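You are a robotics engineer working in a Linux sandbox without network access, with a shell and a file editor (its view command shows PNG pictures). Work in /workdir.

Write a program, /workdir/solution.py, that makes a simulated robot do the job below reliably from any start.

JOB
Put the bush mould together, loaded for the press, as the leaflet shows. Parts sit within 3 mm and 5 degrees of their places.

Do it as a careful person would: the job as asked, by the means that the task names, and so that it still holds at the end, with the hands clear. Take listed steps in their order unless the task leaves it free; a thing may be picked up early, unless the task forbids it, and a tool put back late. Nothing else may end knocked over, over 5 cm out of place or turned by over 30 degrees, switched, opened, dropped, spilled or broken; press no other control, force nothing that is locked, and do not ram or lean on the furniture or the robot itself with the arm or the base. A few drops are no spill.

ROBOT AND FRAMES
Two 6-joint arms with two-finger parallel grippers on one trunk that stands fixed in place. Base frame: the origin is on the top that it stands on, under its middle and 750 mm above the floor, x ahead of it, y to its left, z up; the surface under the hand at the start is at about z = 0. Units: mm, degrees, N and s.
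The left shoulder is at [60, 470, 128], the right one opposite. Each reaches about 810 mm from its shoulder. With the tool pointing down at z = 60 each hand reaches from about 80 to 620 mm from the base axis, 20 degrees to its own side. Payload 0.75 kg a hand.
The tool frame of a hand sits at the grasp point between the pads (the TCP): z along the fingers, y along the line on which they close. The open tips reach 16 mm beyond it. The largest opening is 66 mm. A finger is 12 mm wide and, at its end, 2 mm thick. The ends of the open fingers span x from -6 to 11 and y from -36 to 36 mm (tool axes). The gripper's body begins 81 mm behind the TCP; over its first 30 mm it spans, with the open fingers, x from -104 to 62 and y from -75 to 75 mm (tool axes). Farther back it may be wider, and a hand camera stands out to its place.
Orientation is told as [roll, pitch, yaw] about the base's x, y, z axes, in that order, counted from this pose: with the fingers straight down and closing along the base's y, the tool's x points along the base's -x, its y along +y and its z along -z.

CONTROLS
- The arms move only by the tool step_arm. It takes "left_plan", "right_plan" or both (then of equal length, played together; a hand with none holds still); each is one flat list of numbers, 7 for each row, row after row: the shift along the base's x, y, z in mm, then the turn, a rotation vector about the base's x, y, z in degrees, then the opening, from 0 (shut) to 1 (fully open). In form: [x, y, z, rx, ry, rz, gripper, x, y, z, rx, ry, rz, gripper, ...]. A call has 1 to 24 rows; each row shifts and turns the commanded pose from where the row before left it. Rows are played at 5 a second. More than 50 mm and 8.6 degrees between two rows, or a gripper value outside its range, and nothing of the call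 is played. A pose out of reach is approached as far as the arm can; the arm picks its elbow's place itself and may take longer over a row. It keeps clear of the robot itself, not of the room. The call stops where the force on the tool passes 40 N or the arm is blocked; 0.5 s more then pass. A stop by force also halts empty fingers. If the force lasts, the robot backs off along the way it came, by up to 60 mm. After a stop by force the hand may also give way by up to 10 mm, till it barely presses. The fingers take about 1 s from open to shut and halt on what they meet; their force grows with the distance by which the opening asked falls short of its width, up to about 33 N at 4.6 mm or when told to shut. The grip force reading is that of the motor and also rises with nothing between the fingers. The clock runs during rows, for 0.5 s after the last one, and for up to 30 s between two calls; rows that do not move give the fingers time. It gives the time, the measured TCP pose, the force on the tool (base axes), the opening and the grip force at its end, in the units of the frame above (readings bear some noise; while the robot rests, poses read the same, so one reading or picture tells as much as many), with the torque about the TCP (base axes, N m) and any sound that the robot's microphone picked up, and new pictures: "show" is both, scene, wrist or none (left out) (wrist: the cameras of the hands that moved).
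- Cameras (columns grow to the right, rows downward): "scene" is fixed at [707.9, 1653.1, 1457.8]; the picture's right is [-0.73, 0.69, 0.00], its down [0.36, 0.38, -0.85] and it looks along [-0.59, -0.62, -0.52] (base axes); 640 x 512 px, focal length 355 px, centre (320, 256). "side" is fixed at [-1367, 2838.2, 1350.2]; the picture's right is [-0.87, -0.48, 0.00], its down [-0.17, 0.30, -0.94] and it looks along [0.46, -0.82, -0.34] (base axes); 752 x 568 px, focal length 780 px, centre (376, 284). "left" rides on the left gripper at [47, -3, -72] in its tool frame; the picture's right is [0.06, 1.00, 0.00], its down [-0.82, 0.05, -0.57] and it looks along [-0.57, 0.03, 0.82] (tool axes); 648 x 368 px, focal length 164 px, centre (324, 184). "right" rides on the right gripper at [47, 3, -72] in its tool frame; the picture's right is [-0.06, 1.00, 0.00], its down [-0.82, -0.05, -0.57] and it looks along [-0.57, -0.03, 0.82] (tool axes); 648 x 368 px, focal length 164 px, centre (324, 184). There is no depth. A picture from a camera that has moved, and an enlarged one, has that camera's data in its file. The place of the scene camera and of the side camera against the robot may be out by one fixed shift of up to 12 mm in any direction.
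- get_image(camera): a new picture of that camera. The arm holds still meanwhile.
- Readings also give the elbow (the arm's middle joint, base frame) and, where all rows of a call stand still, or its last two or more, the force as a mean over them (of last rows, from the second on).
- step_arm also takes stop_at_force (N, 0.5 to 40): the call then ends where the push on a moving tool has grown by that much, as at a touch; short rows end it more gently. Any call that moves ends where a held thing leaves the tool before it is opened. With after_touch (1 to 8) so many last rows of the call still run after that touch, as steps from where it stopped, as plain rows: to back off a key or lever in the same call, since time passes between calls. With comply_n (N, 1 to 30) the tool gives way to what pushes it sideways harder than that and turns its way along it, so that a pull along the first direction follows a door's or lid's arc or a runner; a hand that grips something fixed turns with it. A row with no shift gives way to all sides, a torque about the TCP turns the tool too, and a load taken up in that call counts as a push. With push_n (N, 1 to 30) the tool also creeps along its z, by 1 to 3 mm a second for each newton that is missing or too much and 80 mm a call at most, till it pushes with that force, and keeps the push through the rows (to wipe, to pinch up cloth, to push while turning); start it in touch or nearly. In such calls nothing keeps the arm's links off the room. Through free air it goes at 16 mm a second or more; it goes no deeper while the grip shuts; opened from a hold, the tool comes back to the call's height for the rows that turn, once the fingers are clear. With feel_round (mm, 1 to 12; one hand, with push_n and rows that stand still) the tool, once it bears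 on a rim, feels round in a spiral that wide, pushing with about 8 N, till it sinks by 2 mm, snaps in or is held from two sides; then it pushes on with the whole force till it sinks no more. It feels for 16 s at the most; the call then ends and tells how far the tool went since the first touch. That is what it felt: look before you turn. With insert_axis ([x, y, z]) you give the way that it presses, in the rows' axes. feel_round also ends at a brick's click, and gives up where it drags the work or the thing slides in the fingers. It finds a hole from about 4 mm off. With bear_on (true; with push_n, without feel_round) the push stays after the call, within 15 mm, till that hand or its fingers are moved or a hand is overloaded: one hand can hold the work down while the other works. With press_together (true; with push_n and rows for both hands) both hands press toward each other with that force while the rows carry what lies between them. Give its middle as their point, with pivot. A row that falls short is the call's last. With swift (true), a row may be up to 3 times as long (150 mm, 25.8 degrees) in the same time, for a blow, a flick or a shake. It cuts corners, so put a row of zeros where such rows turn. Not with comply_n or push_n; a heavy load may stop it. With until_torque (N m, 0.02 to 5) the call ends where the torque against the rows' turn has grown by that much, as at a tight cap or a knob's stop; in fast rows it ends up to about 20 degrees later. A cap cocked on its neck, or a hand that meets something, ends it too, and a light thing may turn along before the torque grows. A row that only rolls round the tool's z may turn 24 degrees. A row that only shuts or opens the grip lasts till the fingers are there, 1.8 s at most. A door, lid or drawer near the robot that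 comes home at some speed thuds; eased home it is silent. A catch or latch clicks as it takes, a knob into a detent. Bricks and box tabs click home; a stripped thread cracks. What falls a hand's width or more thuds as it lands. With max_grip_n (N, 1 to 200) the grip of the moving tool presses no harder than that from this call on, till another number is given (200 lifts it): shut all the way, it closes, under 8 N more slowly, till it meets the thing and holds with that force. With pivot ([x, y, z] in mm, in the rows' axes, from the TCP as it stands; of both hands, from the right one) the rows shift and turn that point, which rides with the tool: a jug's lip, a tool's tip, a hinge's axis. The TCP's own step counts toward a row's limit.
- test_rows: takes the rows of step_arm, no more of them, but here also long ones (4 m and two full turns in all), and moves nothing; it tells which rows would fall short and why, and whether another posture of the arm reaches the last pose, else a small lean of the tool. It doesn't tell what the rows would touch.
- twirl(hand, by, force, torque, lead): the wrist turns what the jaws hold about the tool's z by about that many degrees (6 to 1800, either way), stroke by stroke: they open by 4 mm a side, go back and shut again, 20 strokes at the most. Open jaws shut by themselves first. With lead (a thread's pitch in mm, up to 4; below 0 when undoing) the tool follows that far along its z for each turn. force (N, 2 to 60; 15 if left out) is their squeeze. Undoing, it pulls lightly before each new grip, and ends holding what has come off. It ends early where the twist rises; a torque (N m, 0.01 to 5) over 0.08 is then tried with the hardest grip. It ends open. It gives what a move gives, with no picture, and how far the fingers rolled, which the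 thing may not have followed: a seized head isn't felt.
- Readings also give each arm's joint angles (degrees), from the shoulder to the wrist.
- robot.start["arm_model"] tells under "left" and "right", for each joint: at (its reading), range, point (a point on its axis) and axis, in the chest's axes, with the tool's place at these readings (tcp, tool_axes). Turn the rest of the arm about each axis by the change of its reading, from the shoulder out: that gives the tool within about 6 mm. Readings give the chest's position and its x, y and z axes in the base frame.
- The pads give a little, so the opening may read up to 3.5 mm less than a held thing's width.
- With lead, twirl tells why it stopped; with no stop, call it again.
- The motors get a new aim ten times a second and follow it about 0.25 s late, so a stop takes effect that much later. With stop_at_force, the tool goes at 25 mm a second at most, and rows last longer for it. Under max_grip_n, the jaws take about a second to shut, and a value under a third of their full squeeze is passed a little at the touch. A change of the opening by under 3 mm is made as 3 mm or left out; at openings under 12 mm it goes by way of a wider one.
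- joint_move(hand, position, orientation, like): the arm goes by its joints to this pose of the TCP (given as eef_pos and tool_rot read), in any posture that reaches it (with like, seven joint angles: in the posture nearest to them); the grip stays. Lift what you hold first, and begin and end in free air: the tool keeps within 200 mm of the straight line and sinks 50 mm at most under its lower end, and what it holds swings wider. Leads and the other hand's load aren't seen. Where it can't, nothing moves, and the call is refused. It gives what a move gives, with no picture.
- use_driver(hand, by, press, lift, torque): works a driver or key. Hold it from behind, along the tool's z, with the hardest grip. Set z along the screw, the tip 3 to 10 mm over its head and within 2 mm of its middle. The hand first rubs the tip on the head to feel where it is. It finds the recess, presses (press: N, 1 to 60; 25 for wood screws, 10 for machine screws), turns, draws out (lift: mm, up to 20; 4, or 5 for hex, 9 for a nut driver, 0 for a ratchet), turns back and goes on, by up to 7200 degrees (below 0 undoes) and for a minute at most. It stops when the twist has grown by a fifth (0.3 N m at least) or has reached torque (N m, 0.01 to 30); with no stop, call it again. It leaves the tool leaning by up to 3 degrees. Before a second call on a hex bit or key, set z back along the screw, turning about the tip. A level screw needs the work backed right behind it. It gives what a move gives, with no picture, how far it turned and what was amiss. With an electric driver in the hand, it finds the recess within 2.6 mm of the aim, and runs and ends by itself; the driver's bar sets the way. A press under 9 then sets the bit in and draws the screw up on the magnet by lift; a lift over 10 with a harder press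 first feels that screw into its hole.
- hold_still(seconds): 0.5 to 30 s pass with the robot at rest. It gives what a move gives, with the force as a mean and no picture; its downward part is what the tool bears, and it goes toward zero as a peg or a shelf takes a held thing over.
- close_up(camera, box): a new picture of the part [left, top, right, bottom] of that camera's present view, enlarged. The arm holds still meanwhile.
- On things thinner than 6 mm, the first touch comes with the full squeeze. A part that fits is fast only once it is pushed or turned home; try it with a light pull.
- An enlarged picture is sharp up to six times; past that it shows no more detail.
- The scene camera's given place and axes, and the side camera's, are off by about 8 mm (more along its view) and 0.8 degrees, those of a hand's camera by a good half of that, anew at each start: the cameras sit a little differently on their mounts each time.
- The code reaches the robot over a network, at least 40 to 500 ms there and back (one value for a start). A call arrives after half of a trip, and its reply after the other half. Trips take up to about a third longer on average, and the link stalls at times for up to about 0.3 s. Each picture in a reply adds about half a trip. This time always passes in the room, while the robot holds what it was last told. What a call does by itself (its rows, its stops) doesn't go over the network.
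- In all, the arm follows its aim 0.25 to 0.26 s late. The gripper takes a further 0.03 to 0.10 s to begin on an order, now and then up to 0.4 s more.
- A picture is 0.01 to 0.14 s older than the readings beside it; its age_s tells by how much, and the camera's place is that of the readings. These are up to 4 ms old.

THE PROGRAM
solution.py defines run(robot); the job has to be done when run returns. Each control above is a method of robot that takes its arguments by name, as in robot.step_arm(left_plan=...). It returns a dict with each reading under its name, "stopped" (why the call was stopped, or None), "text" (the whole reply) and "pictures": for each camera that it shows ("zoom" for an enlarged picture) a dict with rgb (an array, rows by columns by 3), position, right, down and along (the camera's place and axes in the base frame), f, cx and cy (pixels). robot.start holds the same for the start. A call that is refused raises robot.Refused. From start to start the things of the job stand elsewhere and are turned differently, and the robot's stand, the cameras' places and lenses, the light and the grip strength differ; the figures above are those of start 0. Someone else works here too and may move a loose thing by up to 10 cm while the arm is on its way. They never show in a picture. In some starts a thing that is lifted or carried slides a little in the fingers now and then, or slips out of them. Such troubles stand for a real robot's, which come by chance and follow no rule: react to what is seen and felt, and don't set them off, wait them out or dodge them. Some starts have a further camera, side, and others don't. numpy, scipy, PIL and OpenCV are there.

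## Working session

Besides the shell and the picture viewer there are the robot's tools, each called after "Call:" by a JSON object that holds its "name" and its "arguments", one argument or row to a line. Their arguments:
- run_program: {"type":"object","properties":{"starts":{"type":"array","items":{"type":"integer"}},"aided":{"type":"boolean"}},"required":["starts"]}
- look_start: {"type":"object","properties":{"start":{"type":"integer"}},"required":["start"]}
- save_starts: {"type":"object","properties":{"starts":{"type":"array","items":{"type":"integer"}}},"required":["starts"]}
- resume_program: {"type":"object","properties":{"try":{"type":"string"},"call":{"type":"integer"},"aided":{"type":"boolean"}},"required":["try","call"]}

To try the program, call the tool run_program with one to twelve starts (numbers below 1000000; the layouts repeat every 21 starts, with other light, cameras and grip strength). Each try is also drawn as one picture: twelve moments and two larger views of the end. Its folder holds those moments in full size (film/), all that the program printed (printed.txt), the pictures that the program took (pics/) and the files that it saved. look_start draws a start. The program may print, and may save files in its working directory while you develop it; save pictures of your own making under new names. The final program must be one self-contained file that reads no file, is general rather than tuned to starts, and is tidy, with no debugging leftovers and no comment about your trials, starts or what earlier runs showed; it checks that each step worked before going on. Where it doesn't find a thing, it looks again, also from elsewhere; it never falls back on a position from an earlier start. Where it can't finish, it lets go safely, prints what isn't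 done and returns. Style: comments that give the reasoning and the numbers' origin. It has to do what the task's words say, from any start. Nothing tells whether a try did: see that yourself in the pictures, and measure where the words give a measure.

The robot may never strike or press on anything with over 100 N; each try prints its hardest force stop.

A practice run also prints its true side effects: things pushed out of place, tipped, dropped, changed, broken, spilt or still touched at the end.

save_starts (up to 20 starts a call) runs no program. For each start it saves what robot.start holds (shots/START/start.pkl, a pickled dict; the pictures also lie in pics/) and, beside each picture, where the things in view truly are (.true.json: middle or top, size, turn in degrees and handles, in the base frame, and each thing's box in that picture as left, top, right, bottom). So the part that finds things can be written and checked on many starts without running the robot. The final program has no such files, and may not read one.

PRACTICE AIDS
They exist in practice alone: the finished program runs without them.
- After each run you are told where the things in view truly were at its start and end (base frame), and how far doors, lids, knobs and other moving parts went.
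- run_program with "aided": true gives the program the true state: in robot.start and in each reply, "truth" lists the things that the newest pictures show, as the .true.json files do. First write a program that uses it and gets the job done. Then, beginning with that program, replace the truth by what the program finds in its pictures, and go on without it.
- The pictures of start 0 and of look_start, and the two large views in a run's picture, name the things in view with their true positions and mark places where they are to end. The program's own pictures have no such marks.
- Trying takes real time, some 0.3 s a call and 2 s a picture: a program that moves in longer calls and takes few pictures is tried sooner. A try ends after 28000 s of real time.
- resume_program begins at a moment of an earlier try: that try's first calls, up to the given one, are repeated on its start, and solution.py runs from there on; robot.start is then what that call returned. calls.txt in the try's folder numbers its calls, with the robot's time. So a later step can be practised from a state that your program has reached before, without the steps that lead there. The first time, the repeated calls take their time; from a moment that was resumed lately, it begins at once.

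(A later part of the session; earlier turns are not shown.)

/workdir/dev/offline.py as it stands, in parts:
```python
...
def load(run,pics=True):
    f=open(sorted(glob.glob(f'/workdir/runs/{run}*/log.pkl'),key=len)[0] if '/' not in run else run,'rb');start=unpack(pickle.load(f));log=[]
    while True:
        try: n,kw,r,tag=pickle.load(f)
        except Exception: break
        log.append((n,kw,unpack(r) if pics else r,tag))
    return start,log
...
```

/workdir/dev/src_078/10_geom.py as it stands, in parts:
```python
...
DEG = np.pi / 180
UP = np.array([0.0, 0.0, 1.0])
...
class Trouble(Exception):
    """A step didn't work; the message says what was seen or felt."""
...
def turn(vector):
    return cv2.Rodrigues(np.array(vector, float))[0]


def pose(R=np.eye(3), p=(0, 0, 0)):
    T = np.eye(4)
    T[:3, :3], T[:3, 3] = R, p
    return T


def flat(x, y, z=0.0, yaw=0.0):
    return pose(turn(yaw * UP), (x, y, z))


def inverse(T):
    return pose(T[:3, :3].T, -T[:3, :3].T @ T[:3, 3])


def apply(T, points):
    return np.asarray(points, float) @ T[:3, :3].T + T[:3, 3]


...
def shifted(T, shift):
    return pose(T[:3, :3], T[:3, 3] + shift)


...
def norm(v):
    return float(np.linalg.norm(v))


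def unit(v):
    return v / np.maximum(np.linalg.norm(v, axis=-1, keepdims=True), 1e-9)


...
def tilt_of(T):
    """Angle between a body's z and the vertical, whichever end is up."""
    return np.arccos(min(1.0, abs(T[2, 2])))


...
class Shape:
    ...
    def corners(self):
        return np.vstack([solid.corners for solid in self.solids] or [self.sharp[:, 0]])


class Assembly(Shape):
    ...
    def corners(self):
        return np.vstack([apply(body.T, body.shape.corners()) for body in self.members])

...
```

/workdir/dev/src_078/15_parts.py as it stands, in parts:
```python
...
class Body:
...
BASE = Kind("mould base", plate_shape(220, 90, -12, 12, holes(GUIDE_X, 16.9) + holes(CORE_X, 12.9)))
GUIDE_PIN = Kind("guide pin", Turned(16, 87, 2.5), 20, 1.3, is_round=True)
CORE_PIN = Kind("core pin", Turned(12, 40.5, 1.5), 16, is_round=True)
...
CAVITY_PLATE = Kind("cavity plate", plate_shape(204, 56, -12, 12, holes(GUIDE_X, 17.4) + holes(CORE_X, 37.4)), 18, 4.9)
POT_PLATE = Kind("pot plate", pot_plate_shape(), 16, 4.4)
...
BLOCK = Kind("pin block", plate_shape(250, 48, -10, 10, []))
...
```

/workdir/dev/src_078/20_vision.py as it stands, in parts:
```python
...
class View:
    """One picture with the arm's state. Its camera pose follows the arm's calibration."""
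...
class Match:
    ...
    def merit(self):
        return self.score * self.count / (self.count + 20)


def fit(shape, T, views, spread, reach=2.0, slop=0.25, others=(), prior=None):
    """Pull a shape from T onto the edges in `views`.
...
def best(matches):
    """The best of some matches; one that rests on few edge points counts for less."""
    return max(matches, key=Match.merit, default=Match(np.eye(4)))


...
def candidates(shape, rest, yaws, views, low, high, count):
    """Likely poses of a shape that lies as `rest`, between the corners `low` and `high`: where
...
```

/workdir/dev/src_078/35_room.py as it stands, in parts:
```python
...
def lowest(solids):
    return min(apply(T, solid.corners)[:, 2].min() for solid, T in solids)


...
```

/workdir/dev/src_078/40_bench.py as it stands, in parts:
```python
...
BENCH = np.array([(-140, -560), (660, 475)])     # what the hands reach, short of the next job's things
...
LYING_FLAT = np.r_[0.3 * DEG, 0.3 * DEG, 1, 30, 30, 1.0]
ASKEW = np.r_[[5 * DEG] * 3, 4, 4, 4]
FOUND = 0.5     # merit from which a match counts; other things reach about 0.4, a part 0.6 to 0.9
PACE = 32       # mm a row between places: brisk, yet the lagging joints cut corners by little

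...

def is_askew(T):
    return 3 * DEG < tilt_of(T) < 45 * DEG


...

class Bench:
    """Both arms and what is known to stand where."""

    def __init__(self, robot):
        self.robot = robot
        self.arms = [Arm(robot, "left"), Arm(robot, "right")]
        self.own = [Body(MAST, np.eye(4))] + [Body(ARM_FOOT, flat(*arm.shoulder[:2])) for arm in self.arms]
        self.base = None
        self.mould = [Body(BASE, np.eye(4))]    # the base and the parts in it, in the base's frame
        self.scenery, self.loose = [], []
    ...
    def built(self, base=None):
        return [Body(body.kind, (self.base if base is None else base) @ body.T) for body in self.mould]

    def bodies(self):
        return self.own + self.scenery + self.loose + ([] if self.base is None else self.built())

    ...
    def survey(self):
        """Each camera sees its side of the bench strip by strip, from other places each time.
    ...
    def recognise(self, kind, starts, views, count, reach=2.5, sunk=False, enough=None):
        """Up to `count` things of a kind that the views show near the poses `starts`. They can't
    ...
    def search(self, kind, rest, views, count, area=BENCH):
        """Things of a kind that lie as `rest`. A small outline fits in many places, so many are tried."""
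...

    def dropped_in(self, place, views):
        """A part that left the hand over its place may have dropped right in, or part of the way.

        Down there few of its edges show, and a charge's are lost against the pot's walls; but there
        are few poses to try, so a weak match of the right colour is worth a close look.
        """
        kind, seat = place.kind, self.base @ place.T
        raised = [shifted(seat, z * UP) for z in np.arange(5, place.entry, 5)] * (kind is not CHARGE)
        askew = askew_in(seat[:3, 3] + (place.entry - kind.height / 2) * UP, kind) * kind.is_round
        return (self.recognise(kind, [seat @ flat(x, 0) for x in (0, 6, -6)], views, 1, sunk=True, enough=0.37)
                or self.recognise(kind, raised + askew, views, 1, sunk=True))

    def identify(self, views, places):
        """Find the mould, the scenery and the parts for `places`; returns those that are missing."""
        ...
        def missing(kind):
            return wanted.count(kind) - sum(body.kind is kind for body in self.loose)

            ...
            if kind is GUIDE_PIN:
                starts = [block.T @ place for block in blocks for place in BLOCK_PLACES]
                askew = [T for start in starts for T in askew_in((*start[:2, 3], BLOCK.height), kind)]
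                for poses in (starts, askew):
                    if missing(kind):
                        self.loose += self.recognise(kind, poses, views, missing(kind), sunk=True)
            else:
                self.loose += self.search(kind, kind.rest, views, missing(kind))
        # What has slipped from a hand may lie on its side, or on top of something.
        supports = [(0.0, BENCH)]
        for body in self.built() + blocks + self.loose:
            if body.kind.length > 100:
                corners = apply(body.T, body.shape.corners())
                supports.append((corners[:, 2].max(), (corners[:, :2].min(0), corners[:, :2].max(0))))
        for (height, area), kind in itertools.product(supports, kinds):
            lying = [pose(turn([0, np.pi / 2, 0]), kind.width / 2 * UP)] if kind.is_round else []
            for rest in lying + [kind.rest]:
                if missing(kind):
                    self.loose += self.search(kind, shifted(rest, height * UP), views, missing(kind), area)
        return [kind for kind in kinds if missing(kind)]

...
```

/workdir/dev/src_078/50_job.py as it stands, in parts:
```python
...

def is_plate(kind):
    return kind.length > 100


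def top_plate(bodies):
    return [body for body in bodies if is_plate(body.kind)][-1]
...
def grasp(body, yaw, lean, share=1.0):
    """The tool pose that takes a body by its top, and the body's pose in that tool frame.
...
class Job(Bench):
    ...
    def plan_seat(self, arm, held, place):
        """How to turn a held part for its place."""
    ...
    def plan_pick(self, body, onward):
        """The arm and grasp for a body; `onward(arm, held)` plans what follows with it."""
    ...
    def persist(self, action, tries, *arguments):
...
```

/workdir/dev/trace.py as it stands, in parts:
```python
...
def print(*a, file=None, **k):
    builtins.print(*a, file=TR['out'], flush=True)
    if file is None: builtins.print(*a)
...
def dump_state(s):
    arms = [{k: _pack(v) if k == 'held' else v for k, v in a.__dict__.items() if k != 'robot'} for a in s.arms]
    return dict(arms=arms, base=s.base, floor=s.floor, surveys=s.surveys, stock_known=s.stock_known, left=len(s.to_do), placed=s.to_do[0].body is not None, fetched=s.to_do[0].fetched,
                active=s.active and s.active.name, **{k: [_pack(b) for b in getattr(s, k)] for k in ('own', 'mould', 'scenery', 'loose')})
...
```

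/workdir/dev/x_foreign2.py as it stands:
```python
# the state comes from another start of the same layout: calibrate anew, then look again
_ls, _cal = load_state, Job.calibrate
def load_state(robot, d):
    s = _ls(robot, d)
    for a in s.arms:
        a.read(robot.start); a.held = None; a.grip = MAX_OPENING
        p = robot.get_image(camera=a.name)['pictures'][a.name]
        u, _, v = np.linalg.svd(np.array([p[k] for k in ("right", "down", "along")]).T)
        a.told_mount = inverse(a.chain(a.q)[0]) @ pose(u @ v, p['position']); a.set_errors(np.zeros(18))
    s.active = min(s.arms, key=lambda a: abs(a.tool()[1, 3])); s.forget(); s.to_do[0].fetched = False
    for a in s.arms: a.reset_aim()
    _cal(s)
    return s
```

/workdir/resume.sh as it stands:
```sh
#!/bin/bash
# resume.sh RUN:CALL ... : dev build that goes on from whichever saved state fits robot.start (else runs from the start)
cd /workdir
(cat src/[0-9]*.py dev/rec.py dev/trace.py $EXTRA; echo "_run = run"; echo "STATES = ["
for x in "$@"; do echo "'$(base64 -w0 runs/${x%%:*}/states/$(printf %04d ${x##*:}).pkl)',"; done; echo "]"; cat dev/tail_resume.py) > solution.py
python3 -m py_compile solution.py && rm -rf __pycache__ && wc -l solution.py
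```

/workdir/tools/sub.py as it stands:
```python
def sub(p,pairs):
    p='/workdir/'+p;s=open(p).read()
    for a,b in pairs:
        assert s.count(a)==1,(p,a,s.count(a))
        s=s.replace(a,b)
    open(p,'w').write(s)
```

View /tmp/v.png

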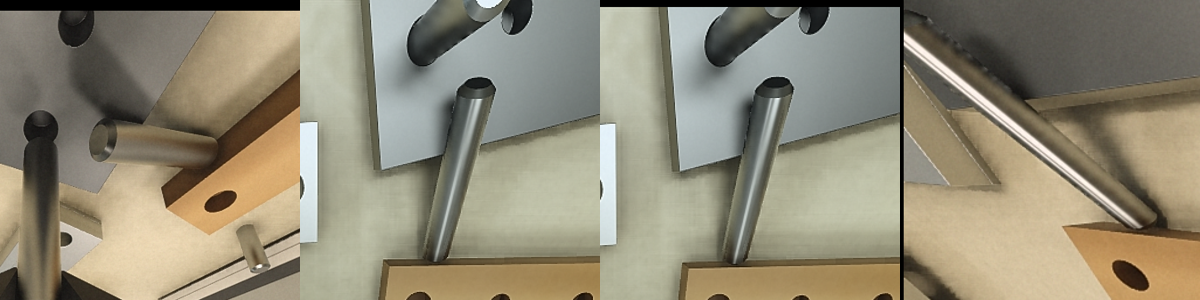

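View /tmp/w.png

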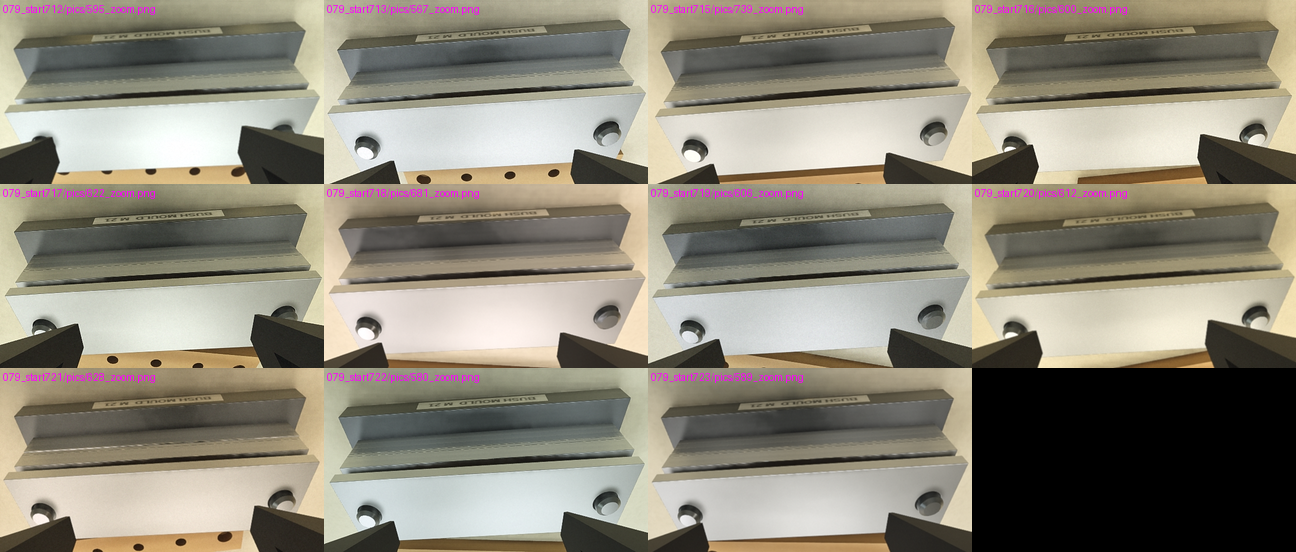

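```bash
cd /workdir; cat dev/rec.py dev/tail_resume.py dev/tail_job.py; ls dev tools; for d in runs/*_start{0,21,105,147,231,420,504,609}; do [ -d $d/states ] && echo $d $(ls $d/states | head -4); done; ls -d runs/073*; cat runs/073*/printed.txt | head; nproc
```

```text
# ================================================================ dev only
import pickle, time, traceback, os
np.set_printoptions(precision=2, suppress=True, linewidth=200)
class Recorder:
    """logs every call; pictures are kept as png bytes"""
    def __init__(s, robot):
        s._r = robot; s.start = robot.start; s.Refused = robot.Refused; s.log = []; s.truth = robot.start.get('truth'); s.tag = ''
        s.f = open('log.pkl', 'wb'); pickle.dump(s.pack(robot.start), s.f)
    def pack(s, r):
        r = dict(r)
        if r.get('pictures'):
            r['pictures'] = {k: dict(v, rgb=cv2.imencode('.png', np.asarray(v['rgb']))[1]) for k, v in r['pictures'].items()}
        return r
    def __getattr__(s, name):
        def call(**kw):
            r = getattr(s._r, name)(**kw)
            s.last = r; s.log.append(name)
            if r.get('truth') is not None: s.truth = r['truth']
            pickle.dump((name, kw, s.pack(r), s.tag), s.f); s.f.flush()
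            return r
        return call
def run(robot):
    robot = TR['robot'] = Recorder(robot); TR['t0'] = time.time()
    import base64
    st = robot.start

    if st.get('time_s', 99) > 1:
        states = [pickle.loads(base64.b64decode(s)) for s in STATES]
        if 'left_joint angles' in st:
            state = min(states, key=lambda d: sum(norm(a['q'] / DEG - np.array(st[a['name'] + '_joint angles'])[JOINTS]) for a in d['arms']))
        else: state = states[0]
        job = load_state(robot, state)
        Job.__new__ = lambda cls, *a: job
        Job.__init__ = lambda s, r: None
        Job.calibrate = lambda s: None
    try: _run(robot)
    except Exception: print(traceback.format_exc()[-700:])
    _say('end')
_run = run
def run(robot):
    robot = TR['robot'] = Recorder(robot); TR['t0'] = time.time()
    try: _run(robot)
    except Exception: print(traceback.format_exc()[-700:])
    _say('end')
dev:
_all.py
an1.py
an10.py
an11.py
an12.py
an13.py
an14.py
an15.py
an16.py
an17.py
an18.py
an19.py
an2.py
an20.py
an21.py
an22.py
an23.py
an24.py
an25.py
an26.py
an27.py
an28.py
an29.py
an3.py
an30.py
an31.py
an4.py
an40.py
an5.py
an50.py
an51.py
an52.py
an53.py
an54.py
an6.py
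an7.py
an8.py
an9.py
cal_008_start0.pkl
cal_008_start2.pkl
cal_010_start12.pkl
cal_010_start5.pkl
cal_010_start7.pkl
cal_016_start0.pkl
calls.py
exp_head.py
fin.py
final_028.py
final_036.py
final_050.py
final_060.py
final_067.py
final_071.py
final_078.py
fit0.py
lag.py
lib0.py
mc.py
offline.py
picview.py
plun.py
probe.py
probe_stack.py
probe_top.py
rec.py
replay.py
show.py
src_028
src_036
src_050
src_060
src_065
src_067
src_071
src_078
st.py
stock_008_start0.pkl
stock_008_start2.pkl
stock_010_start12.pkl
stock_010_start5.pkl
stock_010_start7.pkl
t1.py
t2.py
t20.py
t21.py
t22.py
t23.py
t24.py
t25.py
t26.py
t27.py
t28.py
t3.py
t30.py
t31.py
t32.py
t33.py
t34.py
t35.py
t36.py
t37.py
t38.py
t39.py
t4.py
t40.py
t41.py
t42.py
t43.py
t44.py
t4b.py
t4c.py
t4d.py
t5.py
t50.py
t51.py
t52.py
t6.py
t7.py
tail_collect.py
tail_drag.py
tail_empty.py
tail_guard.py
tail_job.py
tail_leaf.py
tail_move.py
tail_noise.py
tail_noise2.py
tail_resume.py
tail_stop.py
tilt.py
trace.py
x_cock.py
x_drop.py
x_empty.py
x_foreign.py
x_foreign2.py
x_lean.py
x_redo.py
x_wall.py

tools:
brief.sh
lay.py
mont.py
off.py
pic.py
sub.py
runs/015_start0 0041.pkl 0091.pkl 0113.pkl 0143.pkl
runs/017_start0 0000.pkl 0021.pkl 0033.pkl 0062.pkl
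runs/023_start0 0041.pkl 0095.pkl 0119.pkl 0148.pkl
runs/025_start21 0041.pkl 0104.pkl 0134.pkl 0162.pkl
runs/073_start616
The guide pin came to rest 20 mm above its place; aiming again.
Stopping, as the test ends after the guide pins. Not in the mould: core pin, core pin, core pin, inner tube, inner tube, inner tube, cavity plate, outer shell, outer shell, outer shell, pot plate, rubber charge, rubber charge, plunger plate.
2
```

```bash
cd /workdir; cat dev/trace.py; cat dev/offline.py | head -60; cat dev/t52.py | head -40; tail -30 runs/073_start616/solution.py | cut -c1-200 | head -14;  cat dev/x_foreign.py
```

```text
# tracing: wraps Job methods, prints what they measured, saves annotated pictures
import builtins, sys
def print(*a, file=None, **k):
    builtins.print(*a, file=TR['out'], flush=True)
    if file is None: builtins.print(*a)
TR = dict(out=open('trace.txt', 'w'), n=0, dir='ann', t0=time.time(), robot=None, fits=[])
def _say(*a): print('[%4d %4.0fs]' % (len(TR['robot'].log) if hasattr(TR['robot'], 'f') else TR['robot'].i, time.time() - TR['t0']), *a, flush=True, file=TR['out'])
def _fmt(g): return '%s deg %s mm' % ((g[:3] / DEG).round(1), g[3:].round(1))
_fit = fit
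def fit(shape, T, views, spread, reach=2.0, slop=0.25, others=(), prior=None):
    m = _fit(shape, T, views, spread, reach, slop, others, prior)
    if len(views) == 1: TR['fits'].append((shape, m, views[0], others, reach))
    return m
def _flush(name):
    fits, TR['fits'] = TR['fits'], []
    views = list(dict.fromkeys(f[2] for f in fits)); out = []
    for v in views:
        im = v.rgb.copy()
        for shape in dict.fromkeys(f[0] for f in fits if f[2] is v):
            _, m, _, others, _ = max((f for f in fits if f[0] is shape and f[2] is v), key=lambda f: f[1].merit())
            out.append('%.2f/%d' % (m.merit(), m.count))
            P, uv, n = v.samples(shape, m.T, others)
            if len(P):
                off, st = v.edge_peaks(uv, n, 4); w = (st * np.exp(-.5 * (off / max(1, .25 * v.scale(m.T[:3, 3]))) ** 2)).max(1)
                for p, k in zip(uv, w): cv2.circle(im, (int(round(p[0])), int(round(p[1]))), 1, (0, 255, 0) if k > .4 else (255, 0, 0), -1)
        im = im[::-1, ::-1].copy(); cv2.putText(im, '%03d %s' % (TR['n'], name), (4, 16), 0, .5, (255, 0, 255), 1, cv2.LINE_AA)
        os.makedirs(TR['dir'], exist_ok=True); cv2.imwrite('%s/%03d_%s.jpg' % (TR['dir'], TR['n'], name.replace(' ', '_')), im[..., ::-1], [1, 92]); TR['n'] += 1
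    return '#%d merits %s' % (TR['n'] - 1, ' '.join(out))
def _wrap(cls, name, after=None, before=None):
    f = getattr(cls, name)
    def g(self, *a, **k):
        ctx = before(self, *a) if before else None
        try: r = f(self, *a, **k)
        except Trouble as e:
            _say('  !', name, e, _flush(name + ' FAIL') if TR['fits'] else ''); raise
        if after: after(self, r, ctx, *a)
        return r
    setattr(cls, name, g)
def _cal(s, r, c): TR['fits'] = []; _say('calibrated', s.base[:2, 3].round(1), round(yaw_of(s.base) / DEG, 1), [(a.errors / np.r_[[DEG]*9, 1, 1, 1, [DEG]*3, 1, 1, 1]).round(1).tolist() for a in s.arms])
_wrap(Bench, 'calibrate', _cal)
def _id(s, r, c, *a): TR['fits'] = []; _say('stock: missing', [k.name for k in r], s.base[:2, 3].round(1), [(b.kind.name, b.T[:3, 3].round().astype(int).tolist()) + (('lying',) if tilt_of(b.T) > .5 else ()) for b in s.scenery + s.loose])
_wrap(Bench, 'identify', _id)
_wrap(Job, 'plan', lambda s, p, c, pl: _say('PLAN', pl.kind.name, pl.T[0, 3], p.arm.name, 'from', p.body.T[:2, 3].round(), 'ease %.1f/%.1f lean %d' % (p.ease, p.then.ease, round(p.grasp[1] / DEG)), 'share', p.grasp[2], '' if hasattr(p.then, 'seat') else 'RELAY'))
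_wrap(Job, 'look_at', lambda s, r, c, arm, b: _say('  look', _fmt(gap(b.T, c)), _flush('look ' + b.kind.name)), lambda s, arm, b: b.T)
_wrap(Job, 'pick', lambda s, r, c, p: _say('  picked: opening %.1f' % p.arm.opening, 'off', _fmt(gap(p.arm.held.T, grasp(p.body, *p.grasp)[1].T))))
_wrap(Job, 'look_in_hand', lambda s, r, c, arm, *a: _say('  in hand', _fmt(gap(arm.held.T, c))), lambda s, arm, *a: arm.held.T)
_wrap(Job, 'aim', lambda s, r, c, arm, pl: _say('  aim: base', _fmt(gap(r[1], s.base)), _flush('aim ' + pl.kind.name), (arm.q / DEG).round()))
_wrap(Arm, 'approach', lambda s, r, c, T, *a: None)
_wrap(Arm, 'step', lambda s, r, c, T, P, *a: _say('    step off %.2f z %.1f' % (s.off_line(T, P), s.tool()[2, 3]), _fmt(gap(s.tool(), T)), 'F', s.force, a[1:] or ''))
_wrap(Arm, 'slide', lambda s, r, c, T, *a: _say('    slide z %.1f' % s.tool()[2, 3], _fmt(gap(s.tool(), T)), 'F', s.force, a[2:]) if len(a) > 2 else None)
_wrap(Job, 'lower', lambda s, r, c, arm, T, *a: _say('  lower:', r, _fmt(gap(arm.tool(), T)), 'F', arm.force))
def _meas(s, m, c, arm, pl):
    ms = [f[1] for f in TR['fits'] if f[0] is pl.kind.shape]
    _say('  SITS', pl.kind.name, _fmt(gap(m.T, pl.body.T)), 'home %.2f raised %.2f' % (ms[0].merit(), best(ms[1:]).merit()))
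    TR['fits'] = [f for f in TR['fits'] if f[0] is not pl.kind.shape] + [(pl.kind.shape, Match(TR['base'] @ m.T, m.score, m.count)) + f[2:] for f in TR['fits'] if f[1] is m]
    _say('      ', _flush('verify ' + pl.kind.name))
_wrap(Job, 'measure', _meas)
_wrap(Job, 'verify')
_wrap(Job, 'look_at_mould', lambda s, r, *a: TR.update(base=r))
_wrap(Job, 'enter', lambda s, r, c, arm, T, *a: _say('  enter:', r))
_wrap(Job, 'stand', lambda s, r, c, *a: _say('  stood', _flush('stand')))
_wrap(Bench, 'travel', lambda s, r, c, arm, T: _say('    travel off', _fmt(gap(arm.tool(), T))) if norm(gap(arm.tool(), T)[3:]) > 6 else None)

KINDS = {k.name: k for k in list(globals().values()) if isinstance(k, Kind)}
def _pack(b): return None if b is None else (b.kind.name, b.T)
def _unpack(b): return None if b is None else Body(KINDS[b[0]], b[1])
def dump_state(s):
    arms = [{k: _pack(v) if k == 'held' else v for k, v in a.__dict__.items() if k != 'robot'} for a in s.arms]
    return dict(arms=arms, base=s.base, floor=s.floor, surveys=s.surveys, stock_known=s.stock_known, left=len(s.to_do), placed=s.to_do[0].body is not None, fetched=s.to_do[0].fetched,
                active=s.active and s.active.name, **{k: [_pack(b) for b in getattr(s, k)] for k in ('own', 'mould', 'scenery', 'loose')})
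def load_state(robot, d):
    s = Job.__new__(Job); s.robot = robot; s.arms = []; s.tried = []; s.put_downs = 0; s.misses = []; s.enough = FOUND
    for a in d['arms']:
        arm = Arm.__new__(Arm); arm.__dict__.update(a, robot=robot, held=_unpack(a['held'])); s.arms.append(arm)
    for k in ('base', 'floor', 'surveys', 'stock_known'): setattr(s, k, d[k])
    for k in ('own', 'mould', 'scenery', 'loose'): setattr(s, k, [_unpack(b) for b in d[k]])
    s.places = leaflet_places()
    for pl, b in zip(s.places[:-d['left']], s.mould[1:]): pl.body = b
    s.to_do = s.places[-d['left']:]; s.active = next((a for a in s.arms if a.name == d['active']), None)
    if d['placed']: s.to_do[0].body = s.mould[-1]
    s.to_do[0].fetched = d.get("fetched", False)
    return s
def _save(s, pl):
    if hasattr(TR['robot'], 'f'):
        os.makedirs('states', exist_ok=True); pickle.dump(dump_state(s), open('states/%04d.pkl' % len(TR['robot'].log), 'wb'))
_wrap(Job, 'fill', None, _save)
def _ch(s, r, c):
    t = TR['robot'].truth if hasattr(TR['robot'], 'f') else None; t = (t['things'] if isinstance(t, dict) else t) or []
    pot = [x for x in t if x['name'] == 'pot plate']
    true = [(apply(inverse(flat(*pot[0]['centre'][:2], 0, yaw_of(s.base))), x['centre'])[:2].round(1).tolist(), float(np.round(wrap(x['yaw'] - yaw_of(s.base) / DEG, 180), 1))) for x in t if x['name'] == 'rubber charge' and x['centre'][2] > 50] if pot else ''
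    TR['fits'] = []
    _say('  CHARGES', [((-s.base[:3, :3].T @ d)[:2].round(1).tolist(), float(np.round(wrap(yaw_of(T) - yaw_of(s.base), np.pi) / DEG, 1))) for T, d in r], 'true', true)
_wrap(Job, 'measure_charges', _ch)
_wrap(Job, 'drag', lambda s, r, c, T, d: _say('  dragged', (s.base[:3, :3].T @ d).round(1)))
_wrap(Job, 'thread', lambda s, r, c, *a: _say('  thread:', r, _flush('thread')))
_wrap(Job, 'shove', lambda s, r, c, pl, d: _say('  SHOVED', pl.kind.name, s.active and s.active.name, (s.base[:3, :3].T @ d).round(1)))
# load the sources as one module for offline work
import glob,pickle,sys,time,os
_src=''.join(open(f).read() for f in sorted(glob.glob('/workdir/src/[0-8]*.py')))
exec(compile(_src,'/workdir/dev/_all.py','exec'))
open('/workdir/dev/_all.py','w').write(_src)
np.set_printoptions(precision=2,suppress=True,linewidth=200)
class FakeRobot:
    def __init__(s,start): s.start=start
def tile(ims,cols):
    ims=list(ims)
    while len(ims)%cols: ims.append(np.zeros_like(ims[0]))
    return np.vstack([np.hstack(ims[i:i+cols]) for i in range(0,len(ims),cols)])
def show(ims,cols=3,name='/tmp/v.png'): cv2.imwrite(name,tile(ims,cols)[...,::-1])
def draw(view,shape,T,others=(),im=None,col=None):
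    im=view.rgb.copy() if im is None else im
    P,uv,n=view.samples(shape,T,others)
    if len(P)==0: return im
    off,st=view.edge_peaks(uv,n,3);w=(st*np.exp(-.5*off**2)).max(1)
    for p,k in zip(uv,w):
        if 0<=p[0]<647 and 0<=p[1]<367: cv2.circle(im,(int(round(p[0])),int(round(p[1]))),1,col or ((0,255,0) if k>.4 else (255,0,0)),-1)
    return im
def label(im,t): cv2.putText(im,t,(4,16),0,.5,(255,0,255),1,cv2.LINE_AA);return im
def unpack(r):
    if r.get('pictures'):
        r['pictures']={k:dict(v,rgb=cv2.imdecode(v['rgb'],1)) for k,v in r['pictures'].items()}
    return r
def load(run,pics=True):
    f=open(sorted(glob.glob(f'/workdir/runs/{run}*/log.pkl'),key=len)[0] if '/' not in run else run,'rb');start=unpack(pickle.load(f));log=[]
    while True:
        try: n,kw,r,tag=pickle.load(f)
        except Exception: break
        log.append((n,kw,unpack(r) if pics else r,tag))
    return start,log
class Replay:
    class Refused(Exception): pass
    def __init__(s,run): s.start,s.log=load(run);s.i=0
    def __getattr__(s,name):
        def call(**kw):
            n,k,r,tag=s.log[s.i]
            if n!=name: raise RuntimeError(f'replay diverged at {s.i}: {name} vs {n}')
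            s.i+=1;s.last=r;return r
        return call
def views_of(run,errors=None):
    """all views of a log: list of (index, tag, view); arms calibrated from the untagged pictures"""
    start,log=load(run);rb=FakeRobot(start);arms={n:Arm(rb,n) for n in('left','right')};V=[]
    for i,(n,kw,r,tag) in enumerate(log):
        if 'left_eef_pos' in r:
            for a in arms.values():
                if a.name+'_plan' in kw or kw.get('hand')==a.name: a.read(r)
        elif n in('close_up','get_image'):
            v=View(arms[kw['camera']],list(r['pictures'].values())[0]);v.truth=r.get('truth');V.append((i,tag,v))
    cache=f'/workdir/dev/cal_{run}.pkl'
    if not os.path.exists(cache):
        B=None;S=[];F=[]
        for i,tag,v in V:
            if tag: break
            v.update()
            if v.f<170: 
                m=best(fit(BASE.shape,T,[v],ROUGH,6) for T in candidates(BASE.shape,BASE.rest,np.pi,[v],*BENCH,4));guess=m.T
                if B is None and m.merit()>.55: B=flat(*m.T[:2,3],12,yaw_of(m.T))
from mc import *
for seed in map(int,sys.argv[1:]):
    job,pl,b,d=case(seed); print({k:d[k] for k in ('seed','kind','at','near')},'base',job.base[:2,3].round(),pl.T[0,3])
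    seat=lambda arm,held: job.plan_seat(arm,held,pl)
    S=job.free_spots(b.kind); print(len(S))
    for spot in S[:12:2]+S[12:60:6]:
        r=job.plan_pick(b,lambda arm,held: job.plan_spot(arm,held,spot))
        if r:
            n=job.plan_pick(Body(b.kind,r.then.T),seat); print('  ',spot,round(r.ease,1),r.arm.name,round(r.lean/DEG),round(r.yaw/DEG),round(r.then.ease,1),'axis',round(np.arctan2(r.then.T[1,2],r.then.T[0,2])/DEG),'->',round(n.ease,1))
        else: print('  ',spot,'none')
    s.active = min(s.arms, key=lambda a: abs(a.tool()[1, 3])); s.forget(); s.to_do[0].fetched = False
    for a in s.arms: a.reset_aim()
    _cal(s)
    return s
_run = run
STATES = [
'gASVMRYAAAAAAAB9lCiMBGFybXOUXZQofZQojARuYW1llIwEbGVmdJSMBHNpZGWUSwGMBGF4ZXOUjBZudW1weS5fY29yZS5tdWx0aWFycmF5lIwMX3JlY29uc3RydWN0lJOUjAVudW1weZSMB25kYXJyYXmUk5RLAIWUQwFilIeUUpQoSwFLBksDhpRoC4wFZHR5cGW
]
def run(robot):
    robot = TR['robot'] = Recorder(robot); TR['t0'] = time.time()
    import base64
    st = robot.start

    if st.get('time_s', 99) > 1:
# the state comes from another try of the same start: take the arms from the readings and look again
_ls = load_state
def load_state(robot, d):
    s = _ls(robot, d)
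    for a in s.arms:
        a.read(robot.start); a.held = None; a.grip = MAX_OPENING; a.reset_aim()
    s.active = min(s.arms, key=lambda a: abs(a.tool()[1, 3])); s.forget(); s.to_do[0].fetched = False
    return s
def _one(s):
    s.persist(s.fill, 5, s.to_do[0])
    raise Trouble('the test ends after one place')
Job.assemble = _one
```

```bash
cd /workdir; cat > dev/x_views.py <<'E'
def _collect(s):
    views = []
    for _ in range(3): views += s.survey()
    out = [dict(name=v.arm.name, q=v.q, opening=v.opening, f=v.f, cx=v.centre[0] + .5, cy=v.centre[1] + .5, rgb=v.rgb) for v in views]
    pickle.dump((dump_state(s), out), open('views.pkl', 'wb'))
    raise Trouble('the test ends after the surveys')
Job.assemble = _collect
Job.withdraw = lambda s, a: None
E
EXTRA="dev/x_foreign2.py dev/x_views.py" ./resume.sh 025_start21:41; cat dev/mc.py | head -50
```

```text
2191 solution.py
# Monte Carlo of drops: how often is there no plan?
import os
os.environ['OMP_NUM_THREADS']=os.environ['OPENBLAS_NUM_THREADS']='1'
from st import *
import multiprocessing as mp
RUNS=['025_start%d'%s for s in range(21,33)]+['027_start%d'%s for s in (33,34,35,36,37,38,39,40,61)]
def case(seed):
    rng=np.random.default_rng(seed)
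    run=RUNS[rng.integers(len(RUNS))]
    for _ in range(50):
        c=rng.choice(calls_of(run)); job=job_at(run,c); pl=job.to_do[0]
        parts=[b for b in job.loose if b.kind is pl.kind]
        if job.stock_known and parts and not pl.body: break
    kind=pl.kind; b=parts[rng.integers(len(parts))]
    # it has to be fetched sooner or later: the others of its kind are gone by then
    job.loose=[x for x in job.loose if x.kind is not kind or x is b]
    others=[x for x in job.bodies() if x is not b]; ob=Obstacles(solids_of(others))
    lying=kind.is_round and rng.random()<(0.6 if kind is not SHELL else .3)
    rest=pose(turn([0,np.pi/2,0]),kind.width/2*UP) if lying else kind.rest
    p0=b.T[:2,3].copy(); y0=yaw_of(b.T)
    for _ in range(200):
        p=p0+(job.base[:2,3]-p0)*rng.random()**3+rng.normal(0,25,2)
        b.T=flat(*p,0,y0+rng.normal(0,.4) if is_plate(kind) else rng.uniform(0,7))@rest
        if ob.clearance(solids_of([b]))>.3 and not overlaps(b,others): break
    else: return None
    rolled=0
    if lying:
        d=unit(np.cross(b.T[:3,2],UP))
        for rolled in range(int(rng.exponential(40))):
            T=shifted(b.T,d)
            if ob.clearance([(s,T) for s in kind.shape.solids])<.3: break
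            b.T=T
    near=sorted((round(float(Obstacles(solids_of([o])).clearance(solids_of([b]))),1),o.kind.name) for o in others)[:2]
    return job,pl,b,dict(seed=seed,run=run,kind=kind.name,lying=bool(lying),at=b.T[:2,3].round().tolist(),near=near)
def one(seed):
    c=case(seed)
    if not c: return None
    job,pl,b,d=c; t=time.time()
    try:
        p=job.plan(pl); d['how']=getattr(p,'how',None) or ('blocker' if p.body is not b else 'direct' if hasattr(p.then,'seat') else 'relay'); d['ease']=round(float(p.ease),1)
    except Trouble as e: d['how']='NONE'
    d['t']=round(time.time()-t,1)
    return d
if __name__=='__main__':
    seeds=range(int(sys.argv[1])) if sys.argv[1].isdigit() else [d['seed'] for d in pickle.load(open(sys.argv[1],'rb')) if d['how']=='NONE']
    with mp.Pool(os.cpu_count()) as P: R=[r for r in P.map(one,seeds,1) if r]
    pickle.dump(R,open(sys.argv[2],'wb'))
    import collections
    for k in sorted({(r['kind'],r['lying']) for r in R}): print(k,dict(collections.Counter(r['how'] for r in R if (r['kind'],r['lying'])==k)))
    print('max t',max(r['t'] for r in R))
```

Call:
{"name": "resume_program", "arguments": {
  "try": "079_start714",
  "call": 83
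}}

```text
start 714: the program ran to its end; ended at 347 s after 139 calls; force stops 0; side effects: none; picture: runs/080_start714/film.png
truly, at the start (base frame, mm): mould base middle [268.0, -50.0, 12.0], turned -80.0 degrees; guide pin middle [410.0, 88.0, 50.0], turned -94.0 degrees; guide pin middle [396.0, -119.0, 50.0], turned -94.0 degrees; core pin middle [470.0, -133.0, 20.0], turned -92.0 degrees; inner tube middle [340.0, 299.0, 12.0], turned -71.0 degrees; outer shell middle [485.0, 271.0, 12.0], turned -179.0 degrees; core pin middle [460.0, -8.0, 20.0], turned 69.0 degrees; inner tube middle [297.0, 267.0, 12.0], turned -11.0 degrees; outer shell middle [276.0, 205.0, 12.0], turned 104.0 degrees; core pin middle [139.0, -224.0, 20.0], turned 111.0 degrees; inner tube middle [245.0, 309.0, 12.0], turned 106.0 degrees; outer shell middle [151.0, 333.0, 12.0], turned 77.0 degrees; cavity plate middle [136.0, -80.0, 12.0], turned -77.0 degrees; pot plate middle [337.0, -285.0, 10.0], turned -90.0 degrees; rubber charge middle [354.0, 251.0, 6.0], turned 177.0 degrees; rubber charge middle [366.0, 162.0, 6.0], turned -98.0 degrees
truly, at the end (base frame, mm): mould base middle [268.0, -50.0, 12.0], turned -80.0 degrees; guide pin middle [410.0, 88.0, 50.0], turned -92.0 degrees; guide pin middle [339.0, -112.0, 26.0], turned -78.0 degrees; core pin middle [470.0, -133.0, 20.0], turned -92.0 degrees; inner tube middle [340.0, 299.0, 12.0], turned -71.0 degrees; outer shell middle [485.0, 271.0, 12.0], turned -179.0 degrees; core pin middle [460.0, -8.0, 20.0], turned 69.0 degrees; inner tube middle [297.0, 267.0, 12.0], turned -11.0 degrees; outer shell middle [276.0, 205.0, 12.0], turned 104.0 degrees; core pin middle [139.0, -224.0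, 20.0], turned 111.0 degrees; inner tube middle [245.0, 309.0, 12.0], turned 106.0 degrees; outer shell middle [151.0, 333.0, 12.0], turned 77.0 degrees; cavity plate middle [136.0, -80.0, 12.0], turned -77.0 degrees; pot plate middle [337.0, -285.0, 10.0], turned -90.0 degrees; rubber charge middle [354.0, 251.0, 6.0], turned 177.0 degrees; rubber charge middle [366.0, 162.0, 6.0], turned -98.0 degrees
Stopping, as the test ends after the surveys. Not in the mould: guide pin, guide pin, core pin, core pin, core pin, inner tube, inner tube, inner tube, cavity plate, outer shell, outer shell, outer shell, pot plate, rubber charge, rubber charge, plunger plate.
```

```bash
cd /workdir; cp dev/final_078.py solution.py; ls runs/080*; cat runs/080*/trace.txt | cut -c1-300; cat dev/st.py | head -30
```

```text
calls.txt
film
film.png
log.pkl
pics
printed.txt
solution.py
trace.txt
views.pkl
[  46  114s] calibrated [265.4 -49.1] -80.7 [[1.1, 0.0, -0.1, -1.8, -1.1, 0.6, 0.1, 0.6, -0.3, 1.8, -0.7, -2.8, -0.0, 0.2, -0.1, -1.3, 1.5, -0.3], [-1.7, 0.1, -0.7, 3.9, 3.4, -0.6, 0.1, 0.6, -0.5, -1.9, -1.1, 0.8, 0.3, 0.4, -0.1, 1.3, -1.5, -0.5]]
[  94  182s]     travel off [-0.6  0.7 -0.2] deg [ 2.3  0.7 -6.6] mm
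Stopping, as the test ends after the surveys. Not in the mould: guide pin, guide pin, core pin, core pin, core pin, inner tube, inner tube, inner tube, cavity plate, outer shell, outer shell, outer shell, pot plate, rubber charge, rubber charge, plunger plate.
[ 139  233s] end
# offline access to a run's saved states and views
from offline import *
exec(open('/workdir/dev/trace.py').read()[open('/workdir/dev/trace.py').read().index('KINDS = '):].split('def _save')[0])
def job_at(run,call): return load_state(None,pickle.load(open('/workdir/runs/%s/states/%04d.pkl'%(run,call),'rb')))
def calls_of(run): return sorted(int(f[-8:-4]) for f in glob.glob('/workdir/runs/%s/states/*.pkl'%run))
_logs={}
def views_between(run,job,a,b):
    if run not in _logs: _logs[run]=load(run,False)[1]
    arms={x.name:x for x in job.arms};V=[]
    for i,(n,kw,r,tag) in enumerate(_logs[run][:b]):
        if 'left_eef_pos' in r:
            for x in job.arms:
                if x.name+'_plan' in kw or kw.get('hand')==x.name: x.read(r)
        elif n in('close_up','get_image') and i+1>=a and kw['camera'] in arms:
            v=View(arms[kw['camera']],list(unpack(dict(r))['pictures'].values())[0]);v.call=i+1;v.truth=r.get('truth');V.append(v)
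    return V
```

```bash
cd /workdir/dev; cat > t60.py <<'E'
from st import *
def setup():
    d,vs=pickle.load(open('/workdir/runs/080_start714/views.pkl','rb')); job=load_state(None,d); arms={a.name:a for a in job.arms}; V=[]
    for v in vs:
        a=arms[v['name']]; q=a.q; a.q=v['q']; a.opening=v['opening']; V.append(View(a,v)); a.q=q
    return job,V
if __name__=='__main__':
    job,V=setup(); print(len(V))
    job.to_do[0].fetched=True
    t=time.time(); print([k.name for k in job.identify(V[:20],job.to_do)],time.time()-t)
    for b in job.scenery+job.loose:
        if b.kind in(GUIDE_PIN,BLOCK): print(b.kind.name,b.T[:3,3],b.T[:3,2])
    job.loose=[b for b in job.loose if not(b.kind is GUIDE_PIN and tilt_of(b.T)>.5)]
    known=job.bodies(); kind=GUIDE_PIN
    ms=[fit(kind.shape,flat(337,-111+dy,25,yaw*DEG)@pose(turn([0,(90+s)*DEG,0])),V[:20],ASKEW,2.5,.7,known) for yaw in(0,6,12,18) for s in (18,25,32) for dy in(-3,0,3)]
    print(sorted([round(m.merit(),2) for m in ms])[::-1]); m=best(ms); print(m.T[:3,3],m.T[:3,2],m.count,tilt_of(m.T)/DEG)
    pickle.dump(m.T,open('/tmp/true714.pkl','wb'))
    lying=pose(turn([0,np.pi/2,0]),8*UP)
    c=apply(job.base,BASE.shape.corners()); area=(c[:,:2].min(0)-45,c[:,:2].max(0)+45)
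    for h in (0,8,16,24):
        t=time.time(); C=candidates(kind.shape,shifted(lying,h*UP),np.pi,V[:20],*area,70)
        print(h,round(time.time()-t,1),[(i,T[:2,3].round(),round(np.arctan2(T[1,2],T[0,2])/DEG)) for i,T in enumerate(C) if norm(T[:2,3]-m.T[:2,3])<30 and abs(unit(m.T[:2,2])@T[:2,2])>.93])
    p=job.plan_pick(Body(kind,m.T),lambda a,h: job.plan_seat(a,h,job.to_do[0])); print(p.ease,p and (p.arm.name,np.array(p.grasp[:2])/DEG,p.grasp[2],p.then.ease))
E
time python3 t60.py
```

```text
60
['guide pin'] 52.366554260253906
pin block [405.5  -16.49   9.82] [-0. -0.  1.]
guide pin [409.92  86.53  50.06] [-0.    0.01  1.  ]
[0.64, 0.64, 0.64, 0.63, 0.63, 0.63, 0.63, 0.63, 0.63, 0.63, 0.63, 0.63, 0.62, 0.62, 0.59, 0.55, 0.55, 0.53, 0.52, 0.51, 0.51, 0.49, 0.47, 0.46, 0.46, 0.46, 0.44, 0.44, 0.42, 0.42, 0.41, 0.41, 0.36, 0.36, 0.34, 0.34]
[ 335.71 -111.49   25.63] [ 0.88  0.07 -0.47] 334 62.26347964508324
0 0.5 [(13, array([ 336., -106.]), 171), (21, array([ 333., -113.]), 178)]
8 0.3 [(17, array([ 334., -108.]), 173), (34, array([ 332., -115.]), 0), (38, array([ 342., -115.]), 0)]
16 0.3 [(5, array([ 330., -110.]), 173), (7, array([ 334., -111.]), 173), (31, array([ 334., -117.]), 178), (50, array([ 344., -118.]), 0)]
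24 0.3 [(24, array([ 331., -113.]), 173), (48, array([ 342., -115.]), 173), (52, array([ 329., -119.]), 178), (57, array([ 342., -119.]), 0)]
18.114890849155017 ('right', array([ 0., 45.]), 1, np.float64(21.222498732195017))
real	0m56.181s
user	0m55.527s
sys	0m1.009s
```

```bash
cd /workdir/tools; python3 - <<'E'
from sub import sub
sub('src/40_bench.py',[
("    return 3 * DEG < tilt_of(T) < 45 * DEG\n", "    return 3 * DEG < tilt_of(T) < 88 * DEG\n"),
('''class Bench:
    """Both arms''', '''def top_of(body):
    """The height of a level body's top, and the corners between which it lies."""
    corners = apply(body.T, body.shape.corners())
    return corners[:, 2].max(), np.array([corners[:, :2].min(0), corners[:, :2].max(0)])


def settled(T, kind, plates):
    """How a pin that is level at T comes to rest among `plates`: at the slope that brings its middle lowest."""
    slopes, along = np.arange(-56, 57, 2)[:, None] * DEG, np.linspace(-0.5, 0.5, 45) * kind.height
    points = apply(T, (along * np.cos(slopes))[..., None] * UP)
    ground = np.max([top_of(body)[0] * (np.abs(apply(inverse(body.T), points)[..., :2])
                                        < (body.kind.length / 2, body.kind.width / 2)).all(-1) for body in plates], 0)
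    heights = (ground + along * np.sin(slopes)).max(1) + kind.width / 2
    return shifted(T, (heights.min() - T[2, 3]) * UP) @ pose(turn([0, slopes[heights.argmin(), 0], 0]))


class Bench:
    """Both arms'''),
('''    def dropped_in(self, place, views):''', '''    def propped(self, kind, plates, views, count):
        """Pins that lean on the edge of one of `plates`. From above they look much like level ones at its height."""
        starts = []
        for height, area in map(top_of, plates):
            rest, area = pose(ON_ITS_SIDE, height * UP), area + [[-kind.height / 2], [kind.height / 2]]
            starts += [settled(T, kind, plates) for T in candidates(kind.shape, rest, np.pi, views, *area, 50)]
        return self.recognise(kind, filter(is_askew, starts), views, count, 4)

    def dropped_in(self, place, views):'''),
('''        # What has slipped from a hand may lie on its side, or on top of something.
        supports = [(0.0, BENCH)]
        for body in self.built() + blocks + self.loose:
            if body.kind.length > 100:
                corners = apply(body.T, body.shape.corners())
                supports.append((corners[:, 2].max(), (corners[:, :2].min(0), corners[:, :2].max(0))))
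        for (height, area), kind in itertools.product(supports, kinds):
            lying = [pose(turn([0, np.pi / 2, 0]), kind.width / 2 * UP)] if kind.is_round else []
            for rest in lying + [kind.rest]:
                if missing(kind):
                    self.loose += self.search(kind, shifted(rest, height * UP), views, missing(kind), area)
''', '''        # What has slipped from a hand may lie on its side, on top of something, or against it.
        plates = [body for body in self.built() + blocks + self.loose if is_plate(body.kind)]
        for (height, area), kind in itertools.product([(0.0, BENCH), *map(top_of, plates)], kinds):
            for rest in [pose(ON_ITS_SIDE, kind.width / 2 * UP)] * kind.is_round + [kind.rest]:
                if missing(kind):
                    self.loose += self.search(kind, shifted(rest, height * UP), views, missing(kind), area)
        for kind in (GUIDE_PIN, CORE_PIN):
            if missing(kind):
                self.loose += self.propped(kind, plates, views, missing(kind))
'''),
("ASKEW = np.r_[[5 * DEG] * 3, 4, 4, 4]\n", "ASKEW = np.r_[[5 * DEG] * 3, 4, 4, 4]\nON_ITS_SIDE = turn([0, np.pi / 2, 0])\n"),
('''def is_askew(T):''', '''def is_plate(kind):
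    return kind.length > 100


def is_askew(T):'''),
])
sub('src/50_job.py',[('''def is_plate(kind):
    return kind.length > 100


''','')])
E
cd ../dev; cat > t61.py <<'E'
from t60 import *
import t60, st, offline
job,V=setup(); true=pickle.load(open('/tmp/true714.pkl','rb'))
job.scenery=job.search(BLOCK,BLOCK.rest,V[:20],1); job.loose=[]
plates=job.built()+job.scenery+[b for k in (CAVITY_PLATE,POT_PLATE) for b in job.search(k,k.rest,V[:20],1)]
job.loose=plates[2:]
_f=offline.fit; log=[]
def f(*a,**k):
    m=_f(*a,**k); log.append((m,a[1])); return m
offline.fit=f
for sl in (slice(0,20),slice(20,40),slice(40,60)):
  for kind in (GUIDE_PIN,CORE_PIN):
    log.clear(); t=time.time(); r=job.propped(kind,plates,V[sl],1)
    near=lambda m: norm((m.T-true)[:3,3])<30
    print(kind.name,len(log),'%.1fs'%(time.time()-t),[(b.T[:3,3],b.T[:3,2]) for b in r],'near',sorted([round(m.merit(),2) for m,_ in log if near(m)])[::-1][:6],'false',sorted([round(m.merit(),2) for m,_ in log if not near(m)])[::-1][:4],flush=True)
E
time python3 t61.py
```

```text
guide pin 10 2.3s [(array([ 335.84, -111.53,   25.63]), array([ 0.88,  0.07, -0.46]))] near [0.64, 0.63, 0.57, 0.51, 0.49, 0.36] false [0.29]
core pin 3 1.0s [] near [0.36, 0.32, 0.28] false []
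guide pin 3 2.2s [(array([ 335.73, -111.73,   25.04]), array([ 0.89,  0.07, -0.45]))] near [0.64, 0.39] false [0.42]
core pin 2 1.2s [] near [0.39, 0.35] false []
guide pin 4 2.1s [] near [0.41, 0.38, 0.34, 0.27] false []
core pin 2 1.1s [] near [0.32, 0.27] false []
real	0m13.997s
user	0m13.606s
sys	0m0.601s
```

```bash
cd /workdir; cat > dev/x_pins.py <<'E'
def _pins(s):
    while s.to_do[0].kind is GUIDE_PIN:
        s.persist(s.fill, 4, s.to_do[0]); s.to_do, s.tried = s.to_do[1:], []
    raise Trouble('the test ends after the guide pins')
Job.assemble = _pins
E
EXTRA="dev/x_foreign2.py dev/x_pins.py" ./resume.sh 025_start21:41
```

```text
2211 solution.py
```

Call:
{"name": "resume_program", "arguments": {
  "try": "079_start714",
  "call": 83
}}

```text
start 714: the program ran to its end; ended at 471 s after 156 calls; force stops 0; side effects: none; picture: runs/081_start714/film.png
truly, at the start (base frame, mm): mould base middle [268.0, -50.0, 12.0], turned -80.0 degrees; guide pin middle [410.0, 88.0, 50.0], turned -94.0 degrees; guide pin middle [396.0, -119.0, 50.0], turned -94.0 degrees; core pin middle [470.0, -133.0, 20.0], turned -92.0 degrees; inner tube middle [340.0, 299.0, 12.0], turned -71.0 degrees; outer shell middle [485.0, 271.0, 12.0], turned -179.0 degrees; core pin middle [460.0, -8.0, 20.0], turned 69.0 degrees; inner tube middle [297.0, 267.0, 12.0], turned -11.0 degrees; outer shell middle [276.0, 205.0, 12.0], turned 104.0 degrees; core pin middle [139.0, -224.0, 20.0], turned 111.0 degrees; inner tube middle [245.0, 309.0, 12.0], turned 106.0 degrees; outer shell middle [151.0, 333.0, 12.0], turned 77.0 degrees; cavity plate middle [136.0, -80.0, 12.0], turned -77.0 degrees; pot plate middle [337.0, -285.0, 10.0], turned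 -90.0 degrees; rubber charge middle [354.0, 251.0, 6.0], turned 177.0 degrees; rubber charge middle [366.0, 162.0, 6.0], turned -98.0 degrees
truly, at the end (base frame, mm): mould base middle [268.0, -50.0, 12.0], turned -80.0 degrees; guide pin middle [283.0, -134.0, 51.0], turned -117.0 degrees; guide pin middle [253.0, 35.0, 51.0], turned -66.0 degrees; core pin middle [470.0, -133.0, 20.0], turned -92.0 degrees; inner tube middle [340.0, 299.0, 12.0], turned -71.0 degrees; outer shell middle [485.0, 271.0, 12.0], turned -179.0 degrees; core pin middle [460.0, -8.0, 20.0], turned 69.0 degrees; inner tube middle [297.0, 267.0, 12.0], turned -11.0 degrees; outer shell middle [276.0, 205.0, 12.0], turned 104.0 degrees; core pin middle [139.0, -224.0, 20.0], turned 111.0 degrees; inner tube middle [245.0, 309.0, 12.0], turned 106.0 degrees; outer shell middle [151.0, 333.0, 12.0], turned 77.0 degrees; cavity plate middle [136.0, -80.0, 12.0], turned -77.0 degrees; pot plate middle [337.0, -285.0, 10.0], turned -90.0 degrees; rubber charge middle [354.0, 251.0, 6.0], turned 177.0 degrees; rubber charge middle [366.0, 162.0, 6.0], turned -98.0 degrees
Stopping, as the test ends after the guide pins. Not in the mould: core pin, core pin, core pin, inner tube, inner tube, inner tube, cavity plate, outer shell, outer shell, outer shell, pot plate, rubber charge, rubber charge, plunger plate.
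```

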